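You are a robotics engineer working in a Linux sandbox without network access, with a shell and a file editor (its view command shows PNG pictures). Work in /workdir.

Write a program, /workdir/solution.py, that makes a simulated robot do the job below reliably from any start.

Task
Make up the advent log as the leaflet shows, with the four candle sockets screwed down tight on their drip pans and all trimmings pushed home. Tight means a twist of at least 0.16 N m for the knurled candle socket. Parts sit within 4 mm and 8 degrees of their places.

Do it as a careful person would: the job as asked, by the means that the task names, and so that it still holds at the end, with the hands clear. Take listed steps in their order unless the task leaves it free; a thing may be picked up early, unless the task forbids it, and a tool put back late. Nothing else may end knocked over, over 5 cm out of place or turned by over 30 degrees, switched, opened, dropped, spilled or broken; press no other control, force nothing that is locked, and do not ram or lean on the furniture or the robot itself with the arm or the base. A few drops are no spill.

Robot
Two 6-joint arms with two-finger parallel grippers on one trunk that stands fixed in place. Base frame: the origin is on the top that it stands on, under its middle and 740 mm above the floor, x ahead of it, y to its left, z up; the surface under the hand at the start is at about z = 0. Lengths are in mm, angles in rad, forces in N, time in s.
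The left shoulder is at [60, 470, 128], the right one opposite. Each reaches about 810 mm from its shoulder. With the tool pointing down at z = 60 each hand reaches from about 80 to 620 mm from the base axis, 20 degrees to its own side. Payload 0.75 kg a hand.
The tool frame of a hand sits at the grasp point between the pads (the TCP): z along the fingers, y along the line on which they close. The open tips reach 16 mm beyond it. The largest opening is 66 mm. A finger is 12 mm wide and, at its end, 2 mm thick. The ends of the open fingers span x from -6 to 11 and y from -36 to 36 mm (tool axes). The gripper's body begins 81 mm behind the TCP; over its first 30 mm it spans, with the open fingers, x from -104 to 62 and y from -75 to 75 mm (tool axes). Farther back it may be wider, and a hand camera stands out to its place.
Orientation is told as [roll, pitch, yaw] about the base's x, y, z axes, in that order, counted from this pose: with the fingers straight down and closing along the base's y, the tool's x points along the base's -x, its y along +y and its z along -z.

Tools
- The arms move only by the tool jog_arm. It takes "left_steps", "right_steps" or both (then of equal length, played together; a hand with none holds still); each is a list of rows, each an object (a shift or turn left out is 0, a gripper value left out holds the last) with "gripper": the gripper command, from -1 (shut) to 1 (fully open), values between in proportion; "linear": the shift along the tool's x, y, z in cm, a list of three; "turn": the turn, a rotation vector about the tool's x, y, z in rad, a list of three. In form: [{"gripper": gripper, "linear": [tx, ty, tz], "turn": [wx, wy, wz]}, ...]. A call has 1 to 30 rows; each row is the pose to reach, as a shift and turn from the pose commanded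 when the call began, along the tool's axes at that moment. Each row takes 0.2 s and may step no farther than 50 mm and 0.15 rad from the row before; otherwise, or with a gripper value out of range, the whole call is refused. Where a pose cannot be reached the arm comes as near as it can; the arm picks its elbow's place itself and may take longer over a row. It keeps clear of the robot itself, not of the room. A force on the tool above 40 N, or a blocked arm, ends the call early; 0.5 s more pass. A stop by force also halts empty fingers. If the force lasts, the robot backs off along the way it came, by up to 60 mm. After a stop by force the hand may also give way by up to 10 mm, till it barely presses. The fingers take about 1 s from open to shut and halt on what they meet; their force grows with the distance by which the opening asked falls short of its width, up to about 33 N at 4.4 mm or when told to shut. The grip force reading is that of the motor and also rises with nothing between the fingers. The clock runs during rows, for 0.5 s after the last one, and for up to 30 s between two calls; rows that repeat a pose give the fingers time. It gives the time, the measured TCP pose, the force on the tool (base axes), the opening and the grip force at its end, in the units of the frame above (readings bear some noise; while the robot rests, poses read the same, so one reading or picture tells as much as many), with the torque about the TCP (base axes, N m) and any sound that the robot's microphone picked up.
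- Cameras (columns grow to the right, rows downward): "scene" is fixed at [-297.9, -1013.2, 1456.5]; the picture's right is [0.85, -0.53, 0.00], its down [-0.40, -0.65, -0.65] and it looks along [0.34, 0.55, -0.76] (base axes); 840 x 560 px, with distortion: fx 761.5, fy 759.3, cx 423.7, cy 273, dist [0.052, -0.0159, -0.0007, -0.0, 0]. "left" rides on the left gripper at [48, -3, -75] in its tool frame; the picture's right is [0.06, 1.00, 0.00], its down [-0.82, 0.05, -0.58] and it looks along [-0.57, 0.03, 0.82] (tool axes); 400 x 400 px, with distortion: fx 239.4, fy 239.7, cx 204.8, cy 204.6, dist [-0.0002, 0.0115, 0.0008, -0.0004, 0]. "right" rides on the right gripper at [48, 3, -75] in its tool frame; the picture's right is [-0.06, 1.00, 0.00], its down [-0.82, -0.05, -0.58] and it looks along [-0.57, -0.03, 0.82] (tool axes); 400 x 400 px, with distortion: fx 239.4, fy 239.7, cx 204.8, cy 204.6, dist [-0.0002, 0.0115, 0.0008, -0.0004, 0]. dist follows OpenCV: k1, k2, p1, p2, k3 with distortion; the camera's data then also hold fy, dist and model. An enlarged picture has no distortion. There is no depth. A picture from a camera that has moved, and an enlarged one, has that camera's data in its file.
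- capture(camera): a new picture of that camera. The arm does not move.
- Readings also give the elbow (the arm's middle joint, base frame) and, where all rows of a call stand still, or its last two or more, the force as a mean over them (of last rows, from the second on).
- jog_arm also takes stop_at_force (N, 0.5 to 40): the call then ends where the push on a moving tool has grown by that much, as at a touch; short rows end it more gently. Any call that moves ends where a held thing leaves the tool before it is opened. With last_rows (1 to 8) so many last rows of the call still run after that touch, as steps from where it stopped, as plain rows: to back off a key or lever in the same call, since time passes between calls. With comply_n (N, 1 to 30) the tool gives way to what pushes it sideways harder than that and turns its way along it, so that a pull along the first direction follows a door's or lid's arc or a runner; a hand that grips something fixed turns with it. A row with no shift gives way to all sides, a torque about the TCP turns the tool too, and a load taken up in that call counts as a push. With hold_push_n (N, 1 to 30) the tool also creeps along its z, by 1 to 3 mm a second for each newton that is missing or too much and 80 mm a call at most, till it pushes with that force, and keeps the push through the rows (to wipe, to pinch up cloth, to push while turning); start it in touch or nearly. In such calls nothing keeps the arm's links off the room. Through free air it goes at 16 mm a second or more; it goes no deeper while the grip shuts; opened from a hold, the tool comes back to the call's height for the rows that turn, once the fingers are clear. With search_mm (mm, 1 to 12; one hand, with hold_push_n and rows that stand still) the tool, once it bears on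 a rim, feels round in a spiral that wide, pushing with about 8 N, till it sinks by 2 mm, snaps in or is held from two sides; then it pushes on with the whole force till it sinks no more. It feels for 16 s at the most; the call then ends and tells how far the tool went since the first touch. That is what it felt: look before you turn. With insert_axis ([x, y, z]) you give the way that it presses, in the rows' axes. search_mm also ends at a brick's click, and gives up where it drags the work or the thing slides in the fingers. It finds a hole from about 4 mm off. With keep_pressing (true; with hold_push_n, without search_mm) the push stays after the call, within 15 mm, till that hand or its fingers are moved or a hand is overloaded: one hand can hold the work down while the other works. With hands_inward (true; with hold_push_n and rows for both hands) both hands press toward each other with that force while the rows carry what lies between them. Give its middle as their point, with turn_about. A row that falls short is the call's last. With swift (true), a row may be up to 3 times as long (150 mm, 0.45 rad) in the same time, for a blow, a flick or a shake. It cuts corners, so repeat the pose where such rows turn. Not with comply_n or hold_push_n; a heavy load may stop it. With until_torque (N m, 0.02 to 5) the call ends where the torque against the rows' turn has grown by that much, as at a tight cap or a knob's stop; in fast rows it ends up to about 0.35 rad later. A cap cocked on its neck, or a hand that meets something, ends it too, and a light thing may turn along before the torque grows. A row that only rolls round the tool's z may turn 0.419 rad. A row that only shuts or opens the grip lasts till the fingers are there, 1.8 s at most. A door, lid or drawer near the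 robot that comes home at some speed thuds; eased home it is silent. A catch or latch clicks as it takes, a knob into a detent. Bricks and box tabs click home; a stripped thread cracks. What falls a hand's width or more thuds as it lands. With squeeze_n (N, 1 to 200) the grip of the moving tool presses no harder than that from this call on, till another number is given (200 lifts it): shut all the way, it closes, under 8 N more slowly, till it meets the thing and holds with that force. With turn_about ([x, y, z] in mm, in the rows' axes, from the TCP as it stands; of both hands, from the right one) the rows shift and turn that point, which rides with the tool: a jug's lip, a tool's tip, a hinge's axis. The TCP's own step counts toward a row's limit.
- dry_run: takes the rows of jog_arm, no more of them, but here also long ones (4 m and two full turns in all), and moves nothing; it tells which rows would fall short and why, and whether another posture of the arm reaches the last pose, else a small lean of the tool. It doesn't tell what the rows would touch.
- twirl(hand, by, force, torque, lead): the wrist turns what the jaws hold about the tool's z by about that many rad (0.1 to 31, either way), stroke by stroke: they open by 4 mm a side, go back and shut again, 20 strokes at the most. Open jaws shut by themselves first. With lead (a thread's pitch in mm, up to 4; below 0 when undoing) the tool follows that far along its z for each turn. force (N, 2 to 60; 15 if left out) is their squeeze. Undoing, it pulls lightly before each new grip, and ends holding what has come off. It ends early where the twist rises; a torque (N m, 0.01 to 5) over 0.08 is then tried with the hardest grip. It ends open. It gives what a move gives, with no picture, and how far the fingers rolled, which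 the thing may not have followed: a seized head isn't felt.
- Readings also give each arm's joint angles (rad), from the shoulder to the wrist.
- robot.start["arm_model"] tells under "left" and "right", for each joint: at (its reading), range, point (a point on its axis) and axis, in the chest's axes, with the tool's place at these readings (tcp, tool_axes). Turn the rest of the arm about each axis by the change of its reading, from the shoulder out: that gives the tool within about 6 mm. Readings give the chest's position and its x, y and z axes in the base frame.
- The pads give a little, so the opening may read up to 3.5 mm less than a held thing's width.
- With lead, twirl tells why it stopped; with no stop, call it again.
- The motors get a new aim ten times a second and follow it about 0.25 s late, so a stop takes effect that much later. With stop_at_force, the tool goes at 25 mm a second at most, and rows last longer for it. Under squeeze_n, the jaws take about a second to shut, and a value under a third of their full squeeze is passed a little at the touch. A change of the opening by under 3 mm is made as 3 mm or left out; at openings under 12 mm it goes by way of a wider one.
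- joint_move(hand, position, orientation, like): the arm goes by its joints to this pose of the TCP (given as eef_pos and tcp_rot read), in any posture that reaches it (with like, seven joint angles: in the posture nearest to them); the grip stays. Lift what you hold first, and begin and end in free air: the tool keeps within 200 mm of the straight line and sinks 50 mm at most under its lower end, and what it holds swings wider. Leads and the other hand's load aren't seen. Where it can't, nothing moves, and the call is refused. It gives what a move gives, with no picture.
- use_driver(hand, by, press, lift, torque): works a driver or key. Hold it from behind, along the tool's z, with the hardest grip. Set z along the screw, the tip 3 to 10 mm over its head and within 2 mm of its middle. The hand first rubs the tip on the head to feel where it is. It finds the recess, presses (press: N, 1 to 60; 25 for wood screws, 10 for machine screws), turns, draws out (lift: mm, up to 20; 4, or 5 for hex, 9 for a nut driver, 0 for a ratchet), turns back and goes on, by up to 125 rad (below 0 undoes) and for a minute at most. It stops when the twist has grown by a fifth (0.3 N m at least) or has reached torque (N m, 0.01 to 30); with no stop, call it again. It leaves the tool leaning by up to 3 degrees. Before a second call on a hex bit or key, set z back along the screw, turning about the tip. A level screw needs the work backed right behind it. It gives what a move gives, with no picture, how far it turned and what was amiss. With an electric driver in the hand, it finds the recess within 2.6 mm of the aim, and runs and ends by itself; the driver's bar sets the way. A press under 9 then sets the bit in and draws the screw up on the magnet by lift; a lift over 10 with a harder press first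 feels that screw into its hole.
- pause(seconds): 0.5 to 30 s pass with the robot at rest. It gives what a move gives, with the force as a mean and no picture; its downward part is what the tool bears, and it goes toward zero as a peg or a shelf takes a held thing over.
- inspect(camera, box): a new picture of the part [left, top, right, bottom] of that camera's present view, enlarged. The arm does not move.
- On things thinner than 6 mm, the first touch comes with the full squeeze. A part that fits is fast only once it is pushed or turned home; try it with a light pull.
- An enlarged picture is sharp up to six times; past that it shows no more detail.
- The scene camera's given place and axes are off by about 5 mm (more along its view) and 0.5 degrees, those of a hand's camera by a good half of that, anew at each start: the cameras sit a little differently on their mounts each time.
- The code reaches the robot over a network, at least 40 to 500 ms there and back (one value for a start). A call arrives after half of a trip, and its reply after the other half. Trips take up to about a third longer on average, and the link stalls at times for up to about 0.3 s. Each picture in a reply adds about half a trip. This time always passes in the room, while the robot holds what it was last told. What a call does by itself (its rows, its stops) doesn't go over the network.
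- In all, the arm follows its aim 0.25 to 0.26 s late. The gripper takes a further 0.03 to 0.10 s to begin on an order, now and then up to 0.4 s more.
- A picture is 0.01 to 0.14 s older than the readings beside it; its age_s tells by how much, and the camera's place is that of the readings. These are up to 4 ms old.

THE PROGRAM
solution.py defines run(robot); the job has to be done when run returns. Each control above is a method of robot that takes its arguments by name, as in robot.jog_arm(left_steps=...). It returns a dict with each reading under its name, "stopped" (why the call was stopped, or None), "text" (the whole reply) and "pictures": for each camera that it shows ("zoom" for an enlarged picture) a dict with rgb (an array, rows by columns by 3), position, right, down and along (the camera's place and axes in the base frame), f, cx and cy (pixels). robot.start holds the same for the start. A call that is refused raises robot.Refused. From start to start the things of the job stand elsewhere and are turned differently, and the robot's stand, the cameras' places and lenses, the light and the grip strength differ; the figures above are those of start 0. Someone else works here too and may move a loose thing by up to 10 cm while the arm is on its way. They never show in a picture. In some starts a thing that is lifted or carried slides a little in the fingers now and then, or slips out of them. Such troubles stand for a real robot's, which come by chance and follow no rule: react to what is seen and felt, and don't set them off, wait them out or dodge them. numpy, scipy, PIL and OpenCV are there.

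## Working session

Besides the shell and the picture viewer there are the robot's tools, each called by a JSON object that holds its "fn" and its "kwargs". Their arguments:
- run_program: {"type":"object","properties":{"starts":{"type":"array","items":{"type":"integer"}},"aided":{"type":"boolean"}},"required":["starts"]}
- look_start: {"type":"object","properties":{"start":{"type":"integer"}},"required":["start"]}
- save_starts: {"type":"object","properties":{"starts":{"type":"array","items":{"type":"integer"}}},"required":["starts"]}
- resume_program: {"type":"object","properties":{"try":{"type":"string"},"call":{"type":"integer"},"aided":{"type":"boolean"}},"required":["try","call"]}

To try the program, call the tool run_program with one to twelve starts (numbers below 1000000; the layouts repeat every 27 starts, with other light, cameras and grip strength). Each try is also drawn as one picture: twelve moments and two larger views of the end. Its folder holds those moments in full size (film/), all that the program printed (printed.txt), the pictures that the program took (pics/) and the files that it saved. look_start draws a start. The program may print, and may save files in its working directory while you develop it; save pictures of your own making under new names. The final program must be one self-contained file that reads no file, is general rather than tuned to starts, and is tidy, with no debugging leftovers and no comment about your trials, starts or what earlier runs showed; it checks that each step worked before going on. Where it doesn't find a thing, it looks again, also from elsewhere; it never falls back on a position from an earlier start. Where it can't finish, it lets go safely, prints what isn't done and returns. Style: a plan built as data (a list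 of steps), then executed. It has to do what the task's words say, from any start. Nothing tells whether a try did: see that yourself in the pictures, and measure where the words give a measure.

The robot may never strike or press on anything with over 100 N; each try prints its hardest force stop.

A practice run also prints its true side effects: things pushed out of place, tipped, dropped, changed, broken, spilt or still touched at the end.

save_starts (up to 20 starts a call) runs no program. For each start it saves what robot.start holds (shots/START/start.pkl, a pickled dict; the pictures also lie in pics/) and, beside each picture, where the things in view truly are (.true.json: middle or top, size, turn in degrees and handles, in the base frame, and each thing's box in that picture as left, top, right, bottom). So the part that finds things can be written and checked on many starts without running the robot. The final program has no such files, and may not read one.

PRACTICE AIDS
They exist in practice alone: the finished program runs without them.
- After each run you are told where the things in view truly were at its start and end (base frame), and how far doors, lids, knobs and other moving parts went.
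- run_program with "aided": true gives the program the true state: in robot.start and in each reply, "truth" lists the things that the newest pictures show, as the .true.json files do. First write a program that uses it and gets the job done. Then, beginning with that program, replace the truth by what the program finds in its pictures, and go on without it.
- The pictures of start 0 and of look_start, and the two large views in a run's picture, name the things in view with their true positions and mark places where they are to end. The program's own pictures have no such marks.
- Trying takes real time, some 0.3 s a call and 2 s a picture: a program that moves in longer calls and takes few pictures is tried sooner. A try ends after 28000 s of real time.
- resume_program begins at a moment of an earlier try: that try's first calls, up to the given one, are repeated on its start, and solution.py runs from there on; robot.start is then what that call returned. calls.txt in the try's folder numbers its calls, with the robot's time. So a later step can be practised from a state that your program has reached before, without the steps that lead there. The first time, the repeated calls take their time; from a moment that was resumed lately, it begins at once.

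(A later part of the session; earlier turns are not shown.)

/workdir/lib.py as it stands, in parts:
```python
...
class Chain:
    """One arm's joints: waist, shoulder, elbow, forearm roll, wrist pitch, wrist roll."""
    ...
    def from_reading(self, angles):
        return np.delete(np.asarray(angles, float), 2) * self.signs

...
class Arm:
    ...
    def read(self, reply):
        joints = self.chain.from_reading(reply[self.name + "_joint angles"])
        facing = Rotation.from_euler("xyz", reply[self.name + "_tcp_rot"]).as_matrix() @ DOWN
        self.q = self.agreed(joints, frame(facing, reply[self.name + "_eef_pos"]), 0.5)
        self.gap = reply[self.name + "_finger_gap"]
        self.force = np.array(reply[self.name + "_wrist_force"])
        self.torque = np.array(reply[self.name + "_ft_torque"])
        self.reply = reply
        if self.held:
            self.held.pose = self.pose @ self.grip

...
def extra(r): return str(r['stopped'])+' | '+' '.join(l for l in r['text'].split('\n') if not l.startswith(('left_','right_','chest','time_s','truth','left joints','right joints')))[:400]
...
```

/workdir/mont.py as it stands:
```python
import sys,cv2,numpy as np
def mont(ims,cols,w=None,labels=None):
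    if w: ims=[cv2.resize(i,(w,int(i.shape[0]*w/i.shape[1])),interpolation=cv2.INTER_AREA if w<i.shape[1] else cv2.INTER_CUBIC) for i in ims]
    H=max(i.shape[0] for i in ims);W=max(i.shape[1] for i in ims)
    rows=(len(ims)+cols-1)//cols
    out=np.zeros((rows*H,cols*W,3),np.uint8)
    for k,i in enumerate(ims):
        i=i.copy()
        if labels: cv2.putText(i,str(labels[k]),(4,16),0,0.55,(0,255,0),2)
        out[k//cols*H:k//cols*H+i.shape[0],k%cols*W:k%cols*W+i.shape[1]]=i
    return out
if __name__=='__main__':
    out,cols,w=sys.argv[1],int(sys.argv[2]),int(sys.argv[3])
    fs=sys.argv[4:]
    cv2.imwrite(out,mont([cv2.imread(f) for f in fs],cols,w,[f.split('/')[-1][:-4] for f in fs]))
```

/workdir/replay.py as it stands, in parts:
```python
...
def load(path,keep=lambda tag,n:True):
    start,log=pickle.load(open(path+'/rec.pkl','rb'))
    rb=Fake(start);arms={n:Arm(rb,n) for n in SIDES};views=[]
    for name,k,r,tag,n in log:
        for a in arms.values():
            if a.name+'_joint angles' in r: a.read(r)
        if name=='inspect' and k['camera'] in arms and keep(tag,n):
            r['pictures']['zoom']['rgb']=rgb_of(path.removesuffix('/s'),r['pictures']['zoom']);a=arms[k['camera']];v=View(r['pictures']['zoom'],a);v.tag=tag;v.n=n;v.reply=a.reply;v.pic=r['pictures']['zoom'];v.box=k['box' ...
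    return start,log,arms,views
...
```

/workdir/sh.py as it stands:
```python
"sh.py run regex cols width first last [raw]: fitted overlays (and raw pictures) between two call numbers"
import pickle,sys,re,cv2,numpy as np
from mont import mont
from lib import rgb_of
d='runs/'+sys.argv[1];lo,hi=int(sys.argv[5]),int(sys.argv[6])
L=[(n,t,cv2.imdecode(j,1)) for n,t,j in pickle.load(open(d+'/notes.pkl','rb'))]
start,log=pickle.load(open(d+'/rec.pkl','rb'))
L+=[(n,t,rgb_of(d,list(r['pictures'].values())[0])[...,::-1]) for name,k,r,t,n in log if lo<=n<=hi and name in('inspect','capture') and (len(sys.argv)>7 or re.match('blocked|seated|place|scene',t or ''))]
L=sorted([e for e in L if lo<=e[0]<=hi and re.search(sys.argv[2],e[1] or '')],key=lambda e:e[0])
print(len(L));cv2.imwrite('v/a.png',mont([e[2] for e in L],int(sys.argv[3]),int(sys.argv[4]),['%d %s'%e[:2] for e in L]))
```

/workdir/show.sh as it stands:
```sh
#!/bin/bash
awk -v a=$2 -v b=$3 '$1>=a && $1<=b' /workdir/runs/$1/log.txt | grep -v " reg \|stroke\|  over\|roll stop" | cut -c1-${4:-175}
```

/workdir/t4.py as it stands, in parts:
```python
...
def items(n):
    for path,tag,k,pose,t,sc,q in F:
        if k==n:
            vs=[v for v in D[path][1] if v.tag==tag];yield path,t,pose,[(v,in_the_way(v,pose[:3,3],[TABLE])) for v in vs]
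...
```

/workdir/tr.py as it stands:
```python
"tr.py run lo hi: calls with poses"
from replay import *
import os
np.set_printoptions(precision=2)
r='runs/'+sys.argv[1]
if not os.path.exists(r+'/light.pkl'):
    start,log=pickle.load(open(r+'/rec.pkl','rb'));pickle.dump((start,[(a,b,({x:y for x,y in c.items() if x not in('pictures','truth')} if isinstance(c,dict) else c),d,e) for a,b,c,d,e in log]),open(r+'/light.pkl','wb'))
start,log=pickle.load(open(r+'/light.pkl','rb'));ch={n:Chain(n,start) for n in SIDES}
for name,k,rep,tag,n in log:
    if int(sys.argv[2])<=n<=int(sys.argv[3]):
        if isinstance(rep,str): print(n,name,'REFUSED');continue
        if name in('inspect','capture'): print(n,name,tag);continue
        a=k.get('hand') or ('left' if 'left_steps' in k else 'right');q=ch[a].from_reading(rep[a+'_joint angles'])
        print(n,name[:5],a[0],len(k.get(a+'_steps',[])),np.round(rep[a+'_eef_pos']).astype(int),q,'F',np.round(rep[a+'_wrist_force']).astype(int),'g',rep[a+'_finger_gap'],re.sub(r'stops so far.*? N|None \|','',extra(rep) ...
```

```bash
cd /workdir && tail -32 runs/027_start51/log.txt | grep -v " reg \|  over" | cut -c1-190; echo; ./show.sh 027_start37 742 800 190;  echo; ./show.sh 027_start52 940 1070 190
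```

```text
1597 2625s   lifted [-0.5 -1.1 25.1] gap 4.8 F [-1.   0.  -5.2]
1609 2642s  sight star [160.  -29.4   7. ] t92 q0.36 -> star [159.9 -26.    6.9] t92 q0.39
1609 2642s  hop right pitch 75 w 6 cost 0.2+0.1 [160.   10.6   0. ] 1.6057029118347832 
1613 2648s   pre [ 0.1  0.3 -0.9] q 0.38 bias 0.5
1617 2654s   grip miss [-0.4 -1.3  0.3] gap 4.5 of 6.0 F [1.1 3.1 0.2]
1618 2656s   lifted [ 0.1 -0.7 25.7] gap 4.5 F [ 0.5  0.  -6.3]
1630 2674s  sight star [160.   10.6   7. ] t92 q0.39 -> star [160.8  10.8   6.9] t91 q0.37
1630 2674s  hop right pitch 75 w 6 cost 0.2+0.1 [160.   50.6   0. ] 1.6057029118347832 
1635 2682s   pre [ 0.4  0.  -0.4] q 0.38 bias -0.0
1639 2687s   grip miss [ 0.1 -2.1 -0.1] gap 4.5 of 6.0 F [ 0.7  4.4 -0.1]
1640 2690s   lifted [-0.1 -2.2 23.2] gap 4.5 F [ 0.   0.5 -5.8]
1653 2708s  sight star [160.   50.6   7. ] t92 q0.37 -> star [159.8  51.1   7.5] t91 q0.38
1653 2708s  hop left pitch -75 w 6 cost 0.1+0.1 [160.   10.6   0. ] 1.6057029118347832 
1658 2715s   pre [-0.6 -0.7  0.6] q 0.40 bias 1.0
1662 2721s   grip miss [ 0.  -1.   1.1] gap 4.5 of 6.0 F [ 0.6 -1.9  1.6]
1663 2723s   lifted [-0.2  0.7 25. ] gap 4.5 F [-0.6  1.2 -4.8]
1674 2739s  sight star [160.   10.6   7. ] t92 q0.38 -> star [161.    9.5   6.7] t92 q0.39
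1674 2739s  hop right pitch 45 w 15 cost 0.7+0.6 [419.6  10.7  25.5] 0.0 
1679 2747s   pre [-0.6  0.2 -0.5] q 0.37 bias -0.0
1683 2753s   grip miss [ 1.7 -0.2  1.4] gap 13.4 of 14.8 F [0.  1.3 0.3]
1684 2755s   lifted [-0.5 -0.7 24.5] gap 13.4 F [-0.3 -0.3 -5.8]
1694 2770s   observe star [416.6   9.8 119.4] t2 q0.39 foot change [-2.8 -0.1  1. ] axis change 1.0 at [-4.2  0.5 15. ]
1697 2782s   probe [0. 0. 0.] [-0.7 -0.8 -9.3] F [-3.6 -9.2  1.7] gap 13.4
1698 2783s   deeper [ -0.5  -0.5 -10.3] F [1.1 2.4 3.4] gap 13.4
1705 2793s   observe star [420.9  10.7  93.6] t1 q0.22 foot change [ 1.9  0.1 -0.9] axis change 0.7 at [  1.4  -0.7 -10.9]
1715 2812s  sight star [419.6  10.7  93.5] t0 q0.39 -> star [420.2   9.7  85.7] t0 q0.26
1715 2812s  hop left pitch -15 w 10 cost 0.2+0.2 [419.7  10.7  18.5] 0.0 final
1719 2817s   pre [0.3 0.2 0.5] q 0.55 bias 0.0
1723 2823s   grip miss [-0.7 -0.3 -0.1] gap 9.3 of 10.0 F [-0.7  0.7 -0.3]

742 1451s REFUSED joint_move it found no way there; nothing moved
754 1474s   observe pine cone [332.4 116.8  88.3] t6 q0.06 foot change [-0.4  0.3 -7.4] axis change 5.4 at [ 3.1 -0.   6.8]
765 1490s   observe pine cone [336.5 109.2 101.4] t17 q0.10 foot change [-5.   5.9 12.9] axis change 17.4 at [-4.2  6.1 21.7]
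777 1508s   observe pine cone [336.1 105.6  86.4] t38 q0.09 foot change [-7.6 17.3  3.9] axis change 38.0 at [-9.1 17.8 14.6]
783 1528s   probe [0. 0. 0.] [ 1.5  1.2 -6.9] F [ 6.  -7.6 -2.2] gap 34.6
784 1530s   deeper [ 2.1  0.1 -7.1] F [-2.1  0.6  9. ] gap 34.6
792 1540s   observe pine cone [329.  119.5  66.9] t8 q0.13 foot change [-6.8 13.4 -7.8] axis change 8.9 at [ -2.8  11.1 -14.3]
798 1550s   observe pine cone [331.7 112.9  97.6] t34 q0.07 foot change [-6.9 10.1 12.8] axis change 25.7 at [-11.7  22.6  23.8]
798 1550s  TROUBLE the left arm cannot reach there

941 1754s   probe [0. 0. 0.] [ 1.   2.2 -1.1] F [-7.6 -8.9  2.2] gap 9.4
946 1759s   observe star [432.5  13.6 106.6] t1 q0.04 foot change [ 2.  -0.7  1.8] axis change 1.3 at [3.3 1.8 2.2]
952 1767s   observe star [434.   13.1 118.9] t1 q0.25 foot change [-2.3 -1.7 -1.5] axis change 0.6 at [ 5.3  0.9 14.4]
956 1782s   probe [0. 0. 0.] [2.9 0.9 0.5] F [-5.8 -7.4  0. ] gap 9.4
961 1788s   observe star [432.6  11.4 109.5] t1 q0.25 foot change [ 0.4 -1.2  0.5] axis change 0.7 at [4.  0.2 5.1]
967 1796s   observe star [434.1  13.1 119.8] t1 q0.25 foot change [-0.6  0.3 -0.3] axis change 0.6 at [ 5.7  1.5 15.4]
971 1811s   probe [1.2 0.  0. ] [ 3.5  0.5 -0.2] F [-6.1 -6.1 -0.5] gap 9.4
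976 1816s   observe star [433.9  10.5 107.9] t1 q0.26 foot change [ 0.6 -0.1  0.5] axis change 0.4 at [5.1 0.6 3.5]
982 1824s   observe star [435.9  11.5 116.9] t1 q0.25 foot change [-0.3  0.3 -0.5] axis change 0.2 at [ 7.5  1.6 12.4]
985 1836s   probe [-1.   0.7  0. ] [-0.2  2.  -1.4] F [-8.6 -9.7 -1.1] gap 9.4
990 1842s   observe star [430.2  11.8 106.1] t1 q0.26 foot change [ 0.6 -2.5  0.8] axis change 1.4 at [ 1.1 -0.3  1.7]
996 1850s   observe star [432.7  13.4 118.5] t1 q0.27 foot change [-0.   0.6 -0.4] axis change 0.1 at [ 4.3  1.6 14.1]
1000 1864s   probe [ 0.4 -1.1  0. ] [ 3.   0.1 -0.5] F [-11.2 -11.7  -1.8] gap 9.4
1005 1870s   observe star [432.8  10.9 107.1] t1 q0.26 foot change [ 0.2 -0.3  0.6] axis change 0.3 at [4.  0.6 2.7]
1011 1878s   observe star [434.3  10.6 114. ] t1 q0.25 foot change [-0.5  0.  -1.1] axis change 0.4 at [5.8 0.5 9.5]
1015 1893s   probe [0.4 1.1 0. ] [ 2.9  1.8 -1.1] F [-12.3 -11.6  -1.5] gap 9.4
1020 1898s   observe star [432.4  12.5 106.5] t1 q0.26 foot change [ 0.8 -0.2  1.4] axis change 0.6 at [3.8 1.7 2. ]
1026 1906s   observe star [434.4  12.9 116.3] t1 q0.25 foot change [-0.1  0.1 -0.9] axis change 0.3 at [ 6.   2.3 11.9]
1030 1921s   probe [-1.  -0.7  0. ] [ 1.8 -0.5 -0.5] F [-10.8 -11.5  -2.4] gap 9.4
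1035 1926s   observe star [430.8  10.7 106.7] t1 q0.28 foot change [ 0.2 -0.5  0.5] axis change 0.7 at [2.5 0.1 2.2]
1036 1929s  TROUBLE the star finds no way in
1043 1940s REFUSED joint_move it found no way there; nothing moved
1056 1975s  sight star [ 181.9 -119.    21.1] t78 q0.47 -> star [ 180.6 -120.3   20.9] t75 q0.45
1056 1975s  hop left pitch 22 w 10 cost 0.4+0.2 [429.8  10.8  18.5] 0.0 final
1061 1983s   pre [-1.  -0.4 -0. ] q 0.62 bias 0.5
1065 1990s   grip miss [-0.  -0.6 -0.5] gap 9.4 of 10.0 F [ 0.3 -1.1  0.2]
1066 1992s   lifted [-0.3  1.1 24.7] gap 9.4 F [-1.7  0.7 -5.6]
1069 1995s REFUSED joint_move it found no way there; nothing moved
```

```bash
cd /workdir && cat > t.py <<'E'
from replay import *
import glob,re,collections
for run in sorted(glob.glob('runs/027_start*')):
    start,log=pickle.load(open(run+'/rec.pkl','rb'))
    for name,k,r,tag,n in log:
        if isinstance(r,dict) and (r.get('stopped') or 'out of reach' in r['text']) and 'torque' not in str(r['stopped']):
            a=k.get('hand') or ('left' if 'left_steps' in k else 'right')
            print(run[-2:],n,tag,name[:5],a,np.round(r[a+'_eef_pos']),np.round(Chain(a,start).from_reading(r[a+'_joint angles']),2),re.sub(r'stops so far.*? N|None \|','',extra(r))[:230])
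E
python3 t.py; ./show.sh 027_start49 3192 3230 190
```

```text
32 606 pick socket jog_a left [517. 484.  85.] [ 0.28  0.83  1.   -0.65  1.95  2.27] stopped in row 5 (left hand): the held thing left the tool; the commanded pose is now the measured one | stopped in row 5 (left hand): the held thing left the tool; the commanded pose is now the measured one
32 962 pick star jog_a right [ 526. -240.   88.] [ 0.59  0.66  1.1  -0.35  1.45 -1.34] stopped in row 5 (right hand): the held thing left the tool; the commanded pose is now the measured one | stopped in row 5 (right hand): the held thing left the tool; the commanded pose is now the measured one
33 1272 place candle jog_a left [ 386. -130.  118.] [-0.98  0.79  0.92 -0.47  0.75 -2.52] stopped in row 4 (left hand): the force on the tool passed its limit at 40 N (the readings are from after the stop); the commanded pose is now the measured one |  stopped in row 4 (left hand): the force on the tool passed its limi
49 914 pick socket jog_a left [195. 378.  48.] [-0.96 -0.3   2.59  0.34  1.1   1.49]  left hand out of reach, approached as far as the arm can: row 4 (row 4: the arm would meet the robot's body; short by 5.0 mm and 0.0 rad)
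49 915 pick socket jog_a left [195. 379.  46.] [-0.96 -0.29  2.59  0.34  1.09  1.49]  left hand out of reach, approached as far as the arm can: row 3 (row 3: the arm would meet the robot's body; short by 6.0 mm and 0.0 rad)
49 931 pick socket jog_a left [193. 371.  59.] [-1.27 -0.27  2.62  0.56  1.19 -2.05]  left hand out of reach, approached as far as the arm can: row 4 (row 4: the arm would meet the robot's body; short by 10.0 mm and 0.017 rad)
49 932 pick socket jog_a left [193. 372.  58.] [-1.27 -0.27  2.62  0.56  1.19 -2.05]  left hand out of reach, approached as far as the arm can: row 4 (row 4: the arm would meet the robot's body; short by 5.0 mm and 0.0 rad)
49 948 pick socket jog_a left [190. 373.  55.] [-1.16 -0.3   2.6   0.45  1.16  1.26]  left hand out of reach, approached as far as the arm can: row 4 (row 4: the arm would meet the robot's body; short by 9.0 mm and 0.0 rad)
49 949 pick socket jog_a left [190. 373.  55.] [-1.15 -0.29  2.6   0.45  1.16  1.26]  left hand out of reach, approached as far as the arm can: row 3 (row 3: the arm would meet the robot's body; short by 5.0 mm and 0.0 rad)
49 2516 place tree jog_a right [340.  10.  49.] [ 1.38  0.76  1.62  1.44 -1.18 -0.81] stopped in row 22 (right hand): the held thing left the tool; the commanded pose is now the measured one | stopped in row 22 (right hand): the held thing left the tool; the commanded pose is now the measured one
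49 3573 place candle jog_a left [ 426. -102.  106.] [-1.01  0.78  0.92  0.06  0.74 -0.09] stopped in row 3 (left hand): the force on the tool passed its limit at 40 N (the readings are from after the stop); the commanded pose is now the measured one |  stopped in row 3 (left hand): the force on the tool passed its limi
51 1082 place star jog_a right [446.  -2.  87.] [ 0.55  1.04  0.87  1.39  1.49 -1.9 ] stopped in row 23 (right hand): the held thing left the tool; the commanded pose is now the measured one | stopped in row 23 (right hand): the held thing left the tool; the commanded pose is now the measured one
52 1308 place pine cone jog_a right [325. -95.  56.] [ 0.92  0.38  1.65  0.1   1.   -0.08] stopped in row 4 (right hand): the force on the tool passed its limit at 40 N (the readings are from after the stop); the commanded pose is now the measured one |  stopped in row 4 (right hand): the force on the tool passed its li
3192 5251s  sight bauble [315.2 196.3  60.6] t0 q0.48 -> bauble [314.9 196.6  61.2] t0 q0.48
3192 5251s  home? [-0.3  0.4  0.6] tilt 0.0
3192 5251s JOB poinsettia -50 0
3197 5258s  sight poinsettia [ 215.3 -329.2   44.8] t0 q0.28 -> poinsettia [ 215.7 -328.9   43.6] t0 q0.33
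3197 5258s  hop right pitch -7 w 50 cost 0.1+0.1 [346.5  21.   17.9] 0.0 final
3201 5263s   pre [-0.4  0.1  0.1] q 0.38 bias 0.0
3205 5271s   grip miss [1.5 0.4 1.5] gap 41.0 of 50.0 F [-2.2 -1.9  0.2]
3206 5273s   lifted [-1. -2. 25.] gap 32.8 F [ 0.7  1.5 -6.4]
3216 5288s   observe poinsettia [349.7  23.1  98.1] t4 q0.20 foot change [-1.4  1.  -2.8] axis change 3.8 at [ 1.   3.7 20.3]
3220 5302s   probe [0. 0. 0.] [-0.6  0.2 -3.9] F [ -6.9 -13.3  -2.3] gap 31.5
3221 5304s   deeper [-0.5  0.7 -8.1] F [1.4 2.1 2.7] gap 31.3
3227 5311s   observe poinsettia [346.1  19.5  70. ] t2 q0.10 foot change [ 1.6 -2.3  0.2] axis change 2.3 at [ 6.   7.8 -7.9]
```

```bash
cd /workdir && python3 sh.py 027_start37 . 6 260 735 800; awk '$1>=925 && $1<=990' runs/027_start52/log.txt | cut -c1-150; python3 tr.py 027_start52 950 957
```

```text
11
926 1725s   probe [0. 0. 0.] [ 1.9  0.7 -3.4] F [-13.1 -14.9  -3.4] gap 9.4
931 1731s    reg [1.8 1.8] 0.01 [[[-0.0, -0.0]], []]
931 1731s   observe star [430.5   9.7 103.6] t1 q0.26 foot change [-0.9 -0.6 -0.1] axis change 1.1 at [-0.3 -1.2 -0.8]
937 1739s    reg [0. 0.] 0.00 [[], [[0.1, -0.2], [0.5, -0.4]]]
937 1739s   observe star [431.8  11.1 118.4] t1 q0.27 foot change [-0.1  0.5 -0.9] axis change 0.2 at [ 1.1  0.8 14. ]
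938 1742s   over [0.1 1.2 3.6]
939 1745s   over [-0.2 -0.4  3.1]
941 1754s   probe [0. 0. 0.] [ 1.   2.2 -1.1] F [-7.6 -8.9  2.2] gap 9.4
946 1759s    reg [0. 0.] 0.00 [[[0.4, 0.1]], [[-22.1, 6.4]]]
946 1759s   observe star [432.5  13.6 106.6] t1 q0.04 foot change [ 2.  -0.7  1.8] axis change 1.3 at [3.3 1.8 2.2]
952 1767s    reg [0. 0.] 0.00 [[], [[0.2, -0.0], [0.6, -0.2]]]
952 1767s   observe star [434.   13.1 118.9] t1 q0.25 foot change [-2.3 -1.7 -1.5] axis change 0.6 at [ 5.3  0.9 14.4]
953 1770s   over [ 1.   0.4 -0.6]
954 1773s   over [ 0.4 -0.5  1.1]
956 1782s   probe [0. 0. 0.] [2.9 0.9 0.5] F [-5.8 -7.4  0. ] gap 9.4
961 1788s    reg [0. 0.] 0.00 [[[0.3, -0.1]], []]
961 1788s   observe star [432.6  11.4 109.5] t1 q0.25 foot change [ 0.4 -1.2  0.5] axis change 0.7 at [4.  0.2 5.1]
967 1796s    reg [0. 0.] 0.00 [[], [[0.2, -0.1], [0.6, -0.3]]]
967 1796s   observe star [434.1  13.1 119.8] t1 q0.25 foot change [-0.6  0.3 -0.3] axis change 0.6 at [ 5.7  1.5 15.4]
968 1799s   over [-0.8 -3.  -0.6]
969 1801s   over [-0.1 -0.2  4. ]
971 1811s   probe [1.2 0.  0. ] [ 3.5  0.5 -0.2] F [-6.1 -6.1 -0.5] gap 9.4
976 1816s    reg [0. 0.] 0.00 [[[0.2, 0.0]], []]
976 1816s   observe star [433.9  10.5 107.9] t1 q0.26 foot change [ 0.6 -0.1  0.5] axis change 0.4 at [5.1 0.6 3.5]
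982 1824s    reg [0. 0.] 0.00 [[], [[0.4, 0.1], [0.8, -0.1]]]
982 1824s   observe star [435.9  11.5 116.9] t1 q0.25 foot change [-0.3  0.3 -0.5] axis change 0.2 at [ 7.5  1.6 12.4]
983 1827s   over [-0.3 -0.4  3.5]
985 1836s   probe [-1.   0.7  0. ] [-0.2  2.  -1.4] F [-8.6 -9.7 -1.1] gap 9.4
990 1842s    reg [0. 0.] 0.00 [[[0.2, -0.0]], []]
990 1842s   observe star [430.2  11.8 106.1] t1 q0.26 foot change [ 0.6 -2.5  0.8] axis change 1.4 at [ 1.1 -0.3  1.7]
950 joint l 0 [431 156 221] [-0.38  0.38  1.31 -0.88  1.51  2.75] F [-10   4  -3] g 45.5  
951 joint l 0 [500  98 129] [-0.43  0.79  0.92 -0.89  1.47  2.73] F [-12   7   0] g 45.5  
952 inspect observe star
953 jog_a r 7 [433   5 114] [0.79 0.7  0.95 0.38 1.18 2.26] F [0 0 4] g 9.4  
954 jog_a r 10 [432   4 115] [0.79 0.7  0.96 0.38 1.18 2.26] F [6 5 4] g 9.4  
955 jog_a r 30 [430   4 110] [0.79 0.69 0.99 0.39 1.15 2.25] F [-4 -4  0] g 9.4  
956 jog_a r 7 [434   5 115] [0.79 0.7  0.97 0.37 1.16 2.26] F [-6 -7  0] g 9.4  
957 jog_a r 1 [434   5 117] [0.79 0.7  0.96 0.37 1.16 2.26] F [-8 -8 -4] g 9.4  
```

View /workdir/v/a.png

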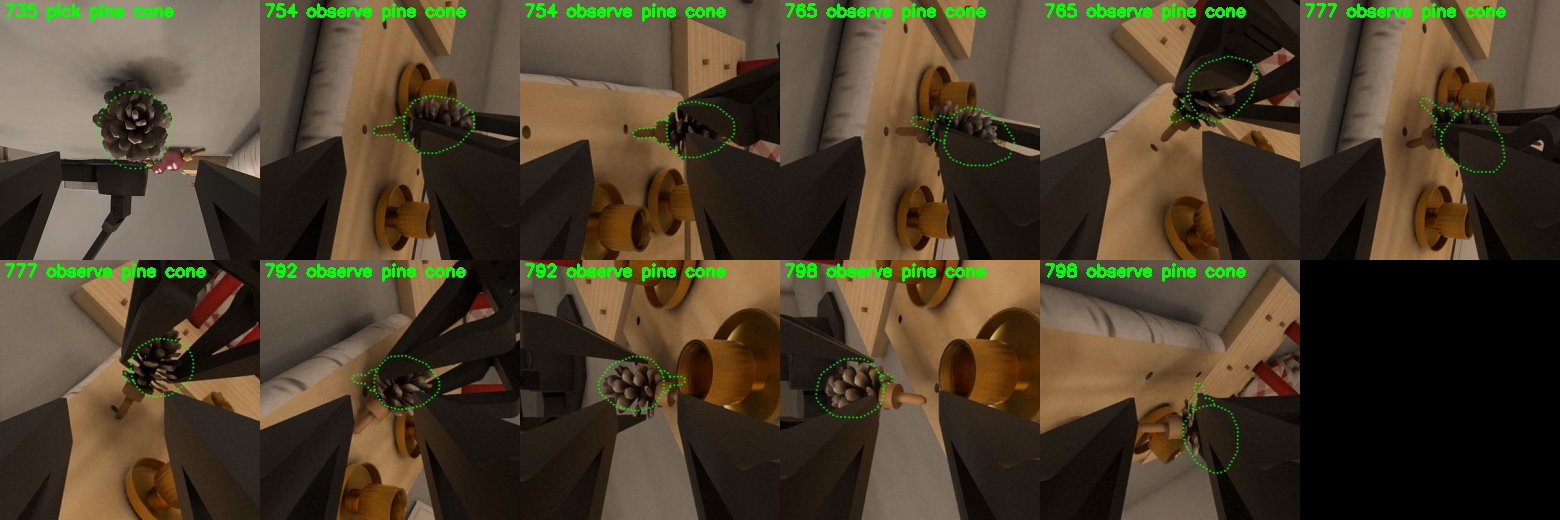

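```bash
cd /workdir && awk '$1>=1040 && $1<=1610' runs/027_start51/log.txt | grep "JOB\|hop\|TROUBLE\|sight star\|NO HOP" | cut -c1-150 | head -50; echo; awk '$1>=1560 && $1<=1800' runs/027_start33/log.txt | grep -v " reg \|REFUSED\|  over\|pan q" | cut -c1-170 | head -60
```

```text
1053 1797s JOB star 50 0
1058 1806s  sight star [ 578.3 -345.     8.3] t89 q0.15 -> star [ 579.4 -344.9    6. ] t92 q0.38
1058 1806s  hop right pitch -75 w 6 cost 0.2+0.6 [418.   13.3  25.5] 0.0 
1082 1851s  TROUBLE the right arm stopped in row 23 (right hand): the held thing left the tool; the commanded pose is now the measured one
1094 1872s  sight star [421.5  16.1  98.3] t0 q0.38 -> star [418.6  15.1  96.6] t0 q-0.16
1108 1888s  sight star [367.6  30.   61. ] t13 q0.19 -> star [368.8  30.   58.7] t83 q0.14
1123 1909s  sight star [ 360.4 -126.    62.3] t8 q0.05 -> star [ 367.5 -126.3   65.9] t0 q0.04
1135 1924s  sight star [ 376.8 -157.1   61.5] t0 q0.17 -> star [ 380.5 -152.8   70.3] t15 q0.08
1148 1943s  sight star [373.7  20.2  71. ] t9 q0.10 -> star [370.6  20.   68.7] t39 q0.10
1161 1960s  sight star [367.6  76.3  57.6] t14 q0.08 -> star [370.8  68.9  59.7] t18 q0.16
1175 1979s  sight star [ 374.7 -119.4   57.4] t10 q0.06 -> star [ 374.9 -122.6   50.7] t7 q0.07
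1183 1987s JOB tree 50 -100
1187 1995s  hop right pitch -75 w 32 cost 0.5+0.5 [421.9 -87.9  25.6] 0.0 
1226 2055s  hop right pitch 0 w 32 cost 0.1+0.1 [422.  -87.9  18.6] 0.0 final
1246 2083s JOB bauble -50 178
1250 2088s  hop right pitch 68 w 30 cost 0.1+0.5 [321.4 190.   24.6] 0.0 
1289 2150s  hop left pitch 0 w 30 cost 0.1+0.1 [319.4 188.5  17.6] 0.0 final
1309 2178s JOB poinsettia -50 0
1314 2185s  hop right pitch 0 w 50 cost 0.1+0.1 [319.7  10.5  17.9] 0.0 final
1358 2255s JOB bauble -50 -178
1363 2263s  hop right pitch 0 w 30 cost 0.1+0.1 [ 320.  -167.5   18.2] 0.0 final
1403 2323s JOB star 50 0
1408 2328s  sight star [ 356.3 -140.8   57.7] t7 q0.07 -> star [ 361.4 -141.2   56.5] t29 q0.14
1420 2343s  sight star [357.6 -29.5  68.3] t0 q0.11 -> star [361.6 -30.6  72.9] t12 q0.04
1434 2362s  sight star [359.  147.3  58.4] t0 q0.06 -> star [372.1 149.1  66.5] t14 q0.09
1447 2386s  sight star [383.6 -23.   72. ] t8 q0.06 -> star [381.2 -25.6  60.1] t26 q0.24
1459 2404s  sight star [358.4 -41.8  56.5] t8 q0.07 -> star [364.8 -40.8  68.2] t0 q0.07
1473 2422s  sight star [381.7 138.1  67.3] t8 q0.08 -> star [384.3 146.1  56.6] t11 q0.06
1486 2443s  sight star [387.5  76.2  58.7] t15 q0.11 -> star [380.2  74.7  67. ] t8 q0.11
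1500 2465s  sight star [390.7 -27.   55.9] t0 q0.06 -> star [387.5 -28.6  56.6] t29 q0.17
1508 2473s JOB star 50 0
1513 2485s  sight star [375.4  33.5  63.2] t12 q0.14 -> star [368.   29.2  58. ] t34 q0.40
1513 2485s  hop left pitch -15 w 10 cost 0.9+0.2 [419.7  10.7  18.5] 0.0 final
1575 2587s  sight star [419.7  10.7  86.5] t0 q0.40 -> star [412.5   4.5  95.8] t11 q-0.06
1588 2610s  sight star [509.6  -8.1   7.1] t92 q0.15 -> star [509.6  -7.    7. ] t92 q0.36
1588 2610s  hop right pitch 105 w 6 cost 0.7+0.3 [160.  -29.4   0. ] 1.6057029118347832 
1609 2642s  sight star [160.  -29.4   7. ] t92 q0.36 -> star [159.9 -26.    6.9] t92 q0.39
1609 2642s  hop right pitch 75 w 6 cost 0.2+0.1 [160.   10.6   0. ] 1.6057029118347832 

1560 2957s   grip miss [ 0.2 -0.   0.2] gap 19.5 of 21 F [ 0.5 -1.5  0.7]
1561 2960s   lifted [-0.7  0.1 24.8] gap 19.5 F [-0.3  0.8 -6.8]
1574 2983s   observe candle [384.4 159.3 147.3] t2 q0.53 foot change [ 0.6 -1.2  2.3] axis change 1.3 at [-0.3 -0.8 16.4]
1577 2995s   probe [0. 0. 0.] [-0.4 -0.4 -6.7] F [ 7.8 -9.4  1. ] gap 19.5
1578 2996s   deeper [-0.2 -0.5 -8.7] F [ 8.2 -8.   2.2] gap 19.5
1583 3003s   observe candle [382.6 158.9 130.8] t1 q0.45 foot change [ 0.4 -0.5  8.7] axis change 1.0 at [ 0.3 -0.9 -0.2]
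1589 3012s   observe candle [383.1 159.6 130.3] t1 q0.55 foot change [  0.4   0.  -11.1] axis change 0.3 at [ 0.6 -0.1 -0.7]
1597 3025s   observe candle [384.3 157.5 144.1] t0 q0.52 foot change [ 0.1 -0.3  3.2] axis change 0.2 at [ 1.1 -1.3 13.1]
1601 3039s   probe [0. 0. 0.] [ 0.1 -0.6 -6.6] F [ 9.  -9.2  1.9] gap 19.5
1602 3041s   deeper [-0.  -0.4 -8.1] F [ 1.3 -2.6  4. ] gap 19.5
1609 3052s   observe candle [382.9 159.9 130.8] t2 q0.45 foot change [ 0.6 -0.7  7.5] axis change 2.2 at [ 0.7 -1.3 -0.1]
1617 3065s   observe candle [383.9 158.1 135.4] t2 q0.48 foot change [ 0.1  0.3 -9.8] axis change 1.3 at [ 1.5 -2.2  4.5]
1625 3078s   observe candle [383.4 159.3 143.1] t0 q0.51 foot change [ 0.2 -0.2  2. ] axis change 0.1 at [-0.1  0.2 12.1]
1628 3090s   probe [0. 0. 0.] [ 0.3 -0.9 -6.8] F [ 9.3 -9.3  1.1] gap 19.5
1629 3091s   deeper [ 0.6 -0.9 -7.9] F [ 9.1 -8.1  0.7] gap 19.5
1636 3102s   observe candle [382.8 159.6 130.7] t2 q0.46 foot change [ 0.  -0.5  7.8] axis change 2.0 at [ 0.6 -1.3 -0.2]
1644 3115s   observe candle [384.  158.6 130.8] t1 q0.55 foot change [  0.2   0.1 -11.2] axis change 1.3 at [ 1.2 -1.4 -0.2]
1652 3128s   observe candle [383.6 159.7 140.7] t1 q0.51 foot change [-0.1  0.   3.4] axis change 0.7 at [0.5 1.5 9.7]
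1655 3140s   probe [1.2 0.  0. ] [ 0.5 -1.3 -5.2] F [ 11.  -10.9   1.1] gap 19.5
1656 3142s   deeper [ 0.4 -1.4 -6.7] F [ 7.1 -6.5  1.8] gap 19.5
1663 3153s   observe candle [383.7 159.1 130.7] t1 q0.47 foot change [ 0.4 -0.   6.2] axis change 1.4 at [ 0.4 -1.5 -0.3]
1671 3166s   observe candle [384.5 157.9 131. ] t0 q0.52 foot change [ -0.5   0.2 -10.5] axis change 1.2 at [ 0.9 -1.5  0.1]
1679 3179s   observe candle [382.8 156.8 146.7] t1 q0.53 foot change [ 0.2 -0.2  4.3] axis change 0.4 at [-0.1 -2.  15.7]
1682 3191s   probe [-1.   0.7  0. ] [-1.2  0.1 -6.3] F [ 8.4 -8.4  0.8] gap 19.5
1683 3193s   deeper [-1.2  0.4 -8.3] F [ 8.2 -7.8  0.4] gap 19.5
1690 3203s   observe candle [382.  160.8 130.8] t3 q0.47 foot change [ 1.2 -1.2  7.4] axis change 3.2 at [ 0.4 -1.3 -0.1]
1698 3216s   observe candle [383.2 159.4 130.9] t2 q0.54 foot change [ -0.    0.2 -11.1] axis change 1.3 at [ 1.1 -1.5 -0. ]
1706 3229s   observe candle [383.4 160.3 144.6] t0 q0.54 foot change [ 0.3 -0.2  3.8] axis change 0.3 at [ 0.1  1.  13.6]
1709 3241s   probe [ 0.4 -1.1  0. ] [ 0.7 -1.6 -6.2] F [10.1 -9.4  1. ] gap 19.5
1710 3243s   deeper [ 0.8 -1.6 -8.4] F [ 7.7 -8.3  3. ] gap 19.5
1717 3253s   observe candle [384.1 158.5 130.8] t1 q0.46 foot change [-0.5  0.3  7.6] axis change 0.5 at [ 0.5 -1.3 -0.2]
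1725 3267s   observe candle [384.2 159.1 130.4] t1 q0.56 foot change [  0.1  -0.3 -10.8] axis change 0.5 at [ 0.2 -0.3 -0.6]
1733 3279s   observe candle [383.5 160.5 141.7] t0 q0.52 foot change [0.1 0.4 3.2] axis change 0.4 at [-0.2  1.8 10.8]
1736 3291s   probe [0.4 1.1 0. ] [-0.1 -0.4 -5.3] F [  9.7 -10.1   0.4] gap 19.5
1737 3293s   deeper [-0.3 -0.5 -8. ] F [-0.4 -0.4  1.4] gap 19.5
1744 3304s   observe candle [383.  159.9 130.6] t2 q0.47 foot change [ 0.7 -0.4  6.8] axis change 1.6 at [ 0.  -0.8 -0.3]
1752 3317s   observe candle [383.7 159.1 136.6] t1 q0.49 foot change [-0.3  0.3 -7.8] axis change 1.2 at [ 0.6 -0.4  5.7]
1760 3329s   observe candle [385.2 157.8 143.3] t0 q0.52 foot change [ 0.  -0.   0.6] axis change 0.4 at [ 1.6 -1.6 12.4]
1764 3344s   probe [-1.  -0.7  0. ] [ 0.2 -0.8 -6.2] F [10.2 -9.6  0.6] gap 19.5
1765 3345s   deeper [ 0.7 -1.2 -7. ] F [ 9.2 -9.6  2.1] gap 19.5
1772 3356s   observe candle [383.6 158.4 131.2] t1 q0.47 foot change [-0.1 -0.2  6.2] axis change 0.9 at [ 0.5 -1.6  0.3]
1773 3359s  TROUBLE the candle finds no way in
1791 3394s  sight candle [220.  119.5  45.1] t55 q0.59 -> candle [221.3 115.8  12.1] t89 q0.59
1791 3394s  hop left pitch -45 w 21 cost 0.2+0.3 [383.4 159.1  53. ] 0.0 final
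1795 3399s   pre [ 0.6 -1.2 -1.6] q 0.60 bias 1.0
1799 3406s   grip miss [-0.9 -1.4  0.4] gap 19.5 of 21 F [-2.9  8.4 -0.1]
1800 3409s   lifted [-0.4 -1.1 24. ] gap 19.5 F [-0.6  1.7 -5.5]
```

```bash
cd /workdir && cat > pr.py <<'E'
"probes per insertion"
import glob,re,sys,collections
C=collections.defaultdict(list)
for f in sorted(glob.glob('runs/%s_start*/log.txt'%sys.argv[1])):
    kind=None;n=0;arm=None
    for l in open(f):
        w=l.split()
        if 'JOB' in l: job=w[3]
        if ' hop ' in l or 'JOB' in l or 'TROUBLE' in l:
            if n: C[kind].append('%d%s'%(n,'!' if 'TROUBLE' in l else '')+('(%s:%s)'%(f.split('/')[1][-2:],w[0]) if n>1 else ''))
            n=0;kind=job if 'job' in dir() else None
        if ' probe ' in l: n+=1
for k,v in C.items(): print(k,v.count('1'),'of',len(v),[x for x in v if x!='1'])
E
python3 pr.py 027; grep -h -A3 " probe" runs/027_start{27,32,33,37,44,47,51,52}/log.txt | grep "observe socket" | sed 's/.*at //' | tr -d '\n'
```

```text
drip 33 of 36 ['2(27:266)', '2(51:215)', '2(51:316)']
socket 32 of 37 ['2(37:477)', '7(44:621)', '6!(49:528)', '1!', '5(49:1137)']
bauble 18 of 18 []
tree 24 of 30 ['3(27:1032)', '3(32:855)', '3(44:959)', '8!(49:2993)', '2(49:3125)', '2(52:896)']
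star 15 of 17 ['2(49:2740)', '8!(52:1036)']
pine 14 of 22 ['2(32:1311)', '2(33:1067)', '2(33:1185)', '1!', '5(49:2139)', '3!(49:2235)', '8!(49:2398)', '2(51:952)']
poinsettia 8 of 9 ['6!(49:3308)']
candle 15 of 25 ['3(27:1459)', '3(32:1571)', '7(33:1548)', '8!(33:1773)', '3(37:1595)', '4(44:1707)', '2(47:1347)', '2(49:3661)', '3(52:1535)', '2(52:1618)']
[ 1.5 -1.4 -7.5][-0.3 -1.  -3.3][ 0.9 -2.2 -4.9][ 1.6  1.3 -6.8][ 0.6 -2.7 -6.2][ 0.8  0.1 -3.7][ 0.3 -0.  -6.9][ 1.2  2.3 -6.9][ 0.9 -0.  -5.8][ 0.  -1.4 -6.3][-0.3 -0.7 -5.5][ 1.3 -0.5 -7. ][ 1.4 -1.4 -5.7][ 0.7 -0.7 -3. ][ 0.4 -1.4 -4.5][ 0.2  1.3 -7.1][ 1.5  1.  -7.2][ 0.7 -1.2 -6.5][1.2 1.9 1. ][ 0.2 -0.9 -1.3][ 1.7 -0.5 -0.3][ 1.7 -1.5 -1.8][ 1.5  0.3 -0.2][ 1.6 -1.3 -2.8][ 1.7 -0.9 -3.5][-0.   0.5 -7. ][ 1.7  1.  -5.8][ 1.3 -1.2 -3.8][ 0.2  1.2 -4.6][ 0.8 -1.7 -4.7][ 1.2  1.4 -5.7][ 1.6  0.2 -4.7][ 1.1 -1.4 -5.9][-0.4 -0.  -7.2][ 0.   2.7 -6.4][ 0.6 -0.6 -6.6][ 0.1 -0.9 -4.5][ 0.6  0.7 -3.3][ 1.1  1.6 -4.9]
```

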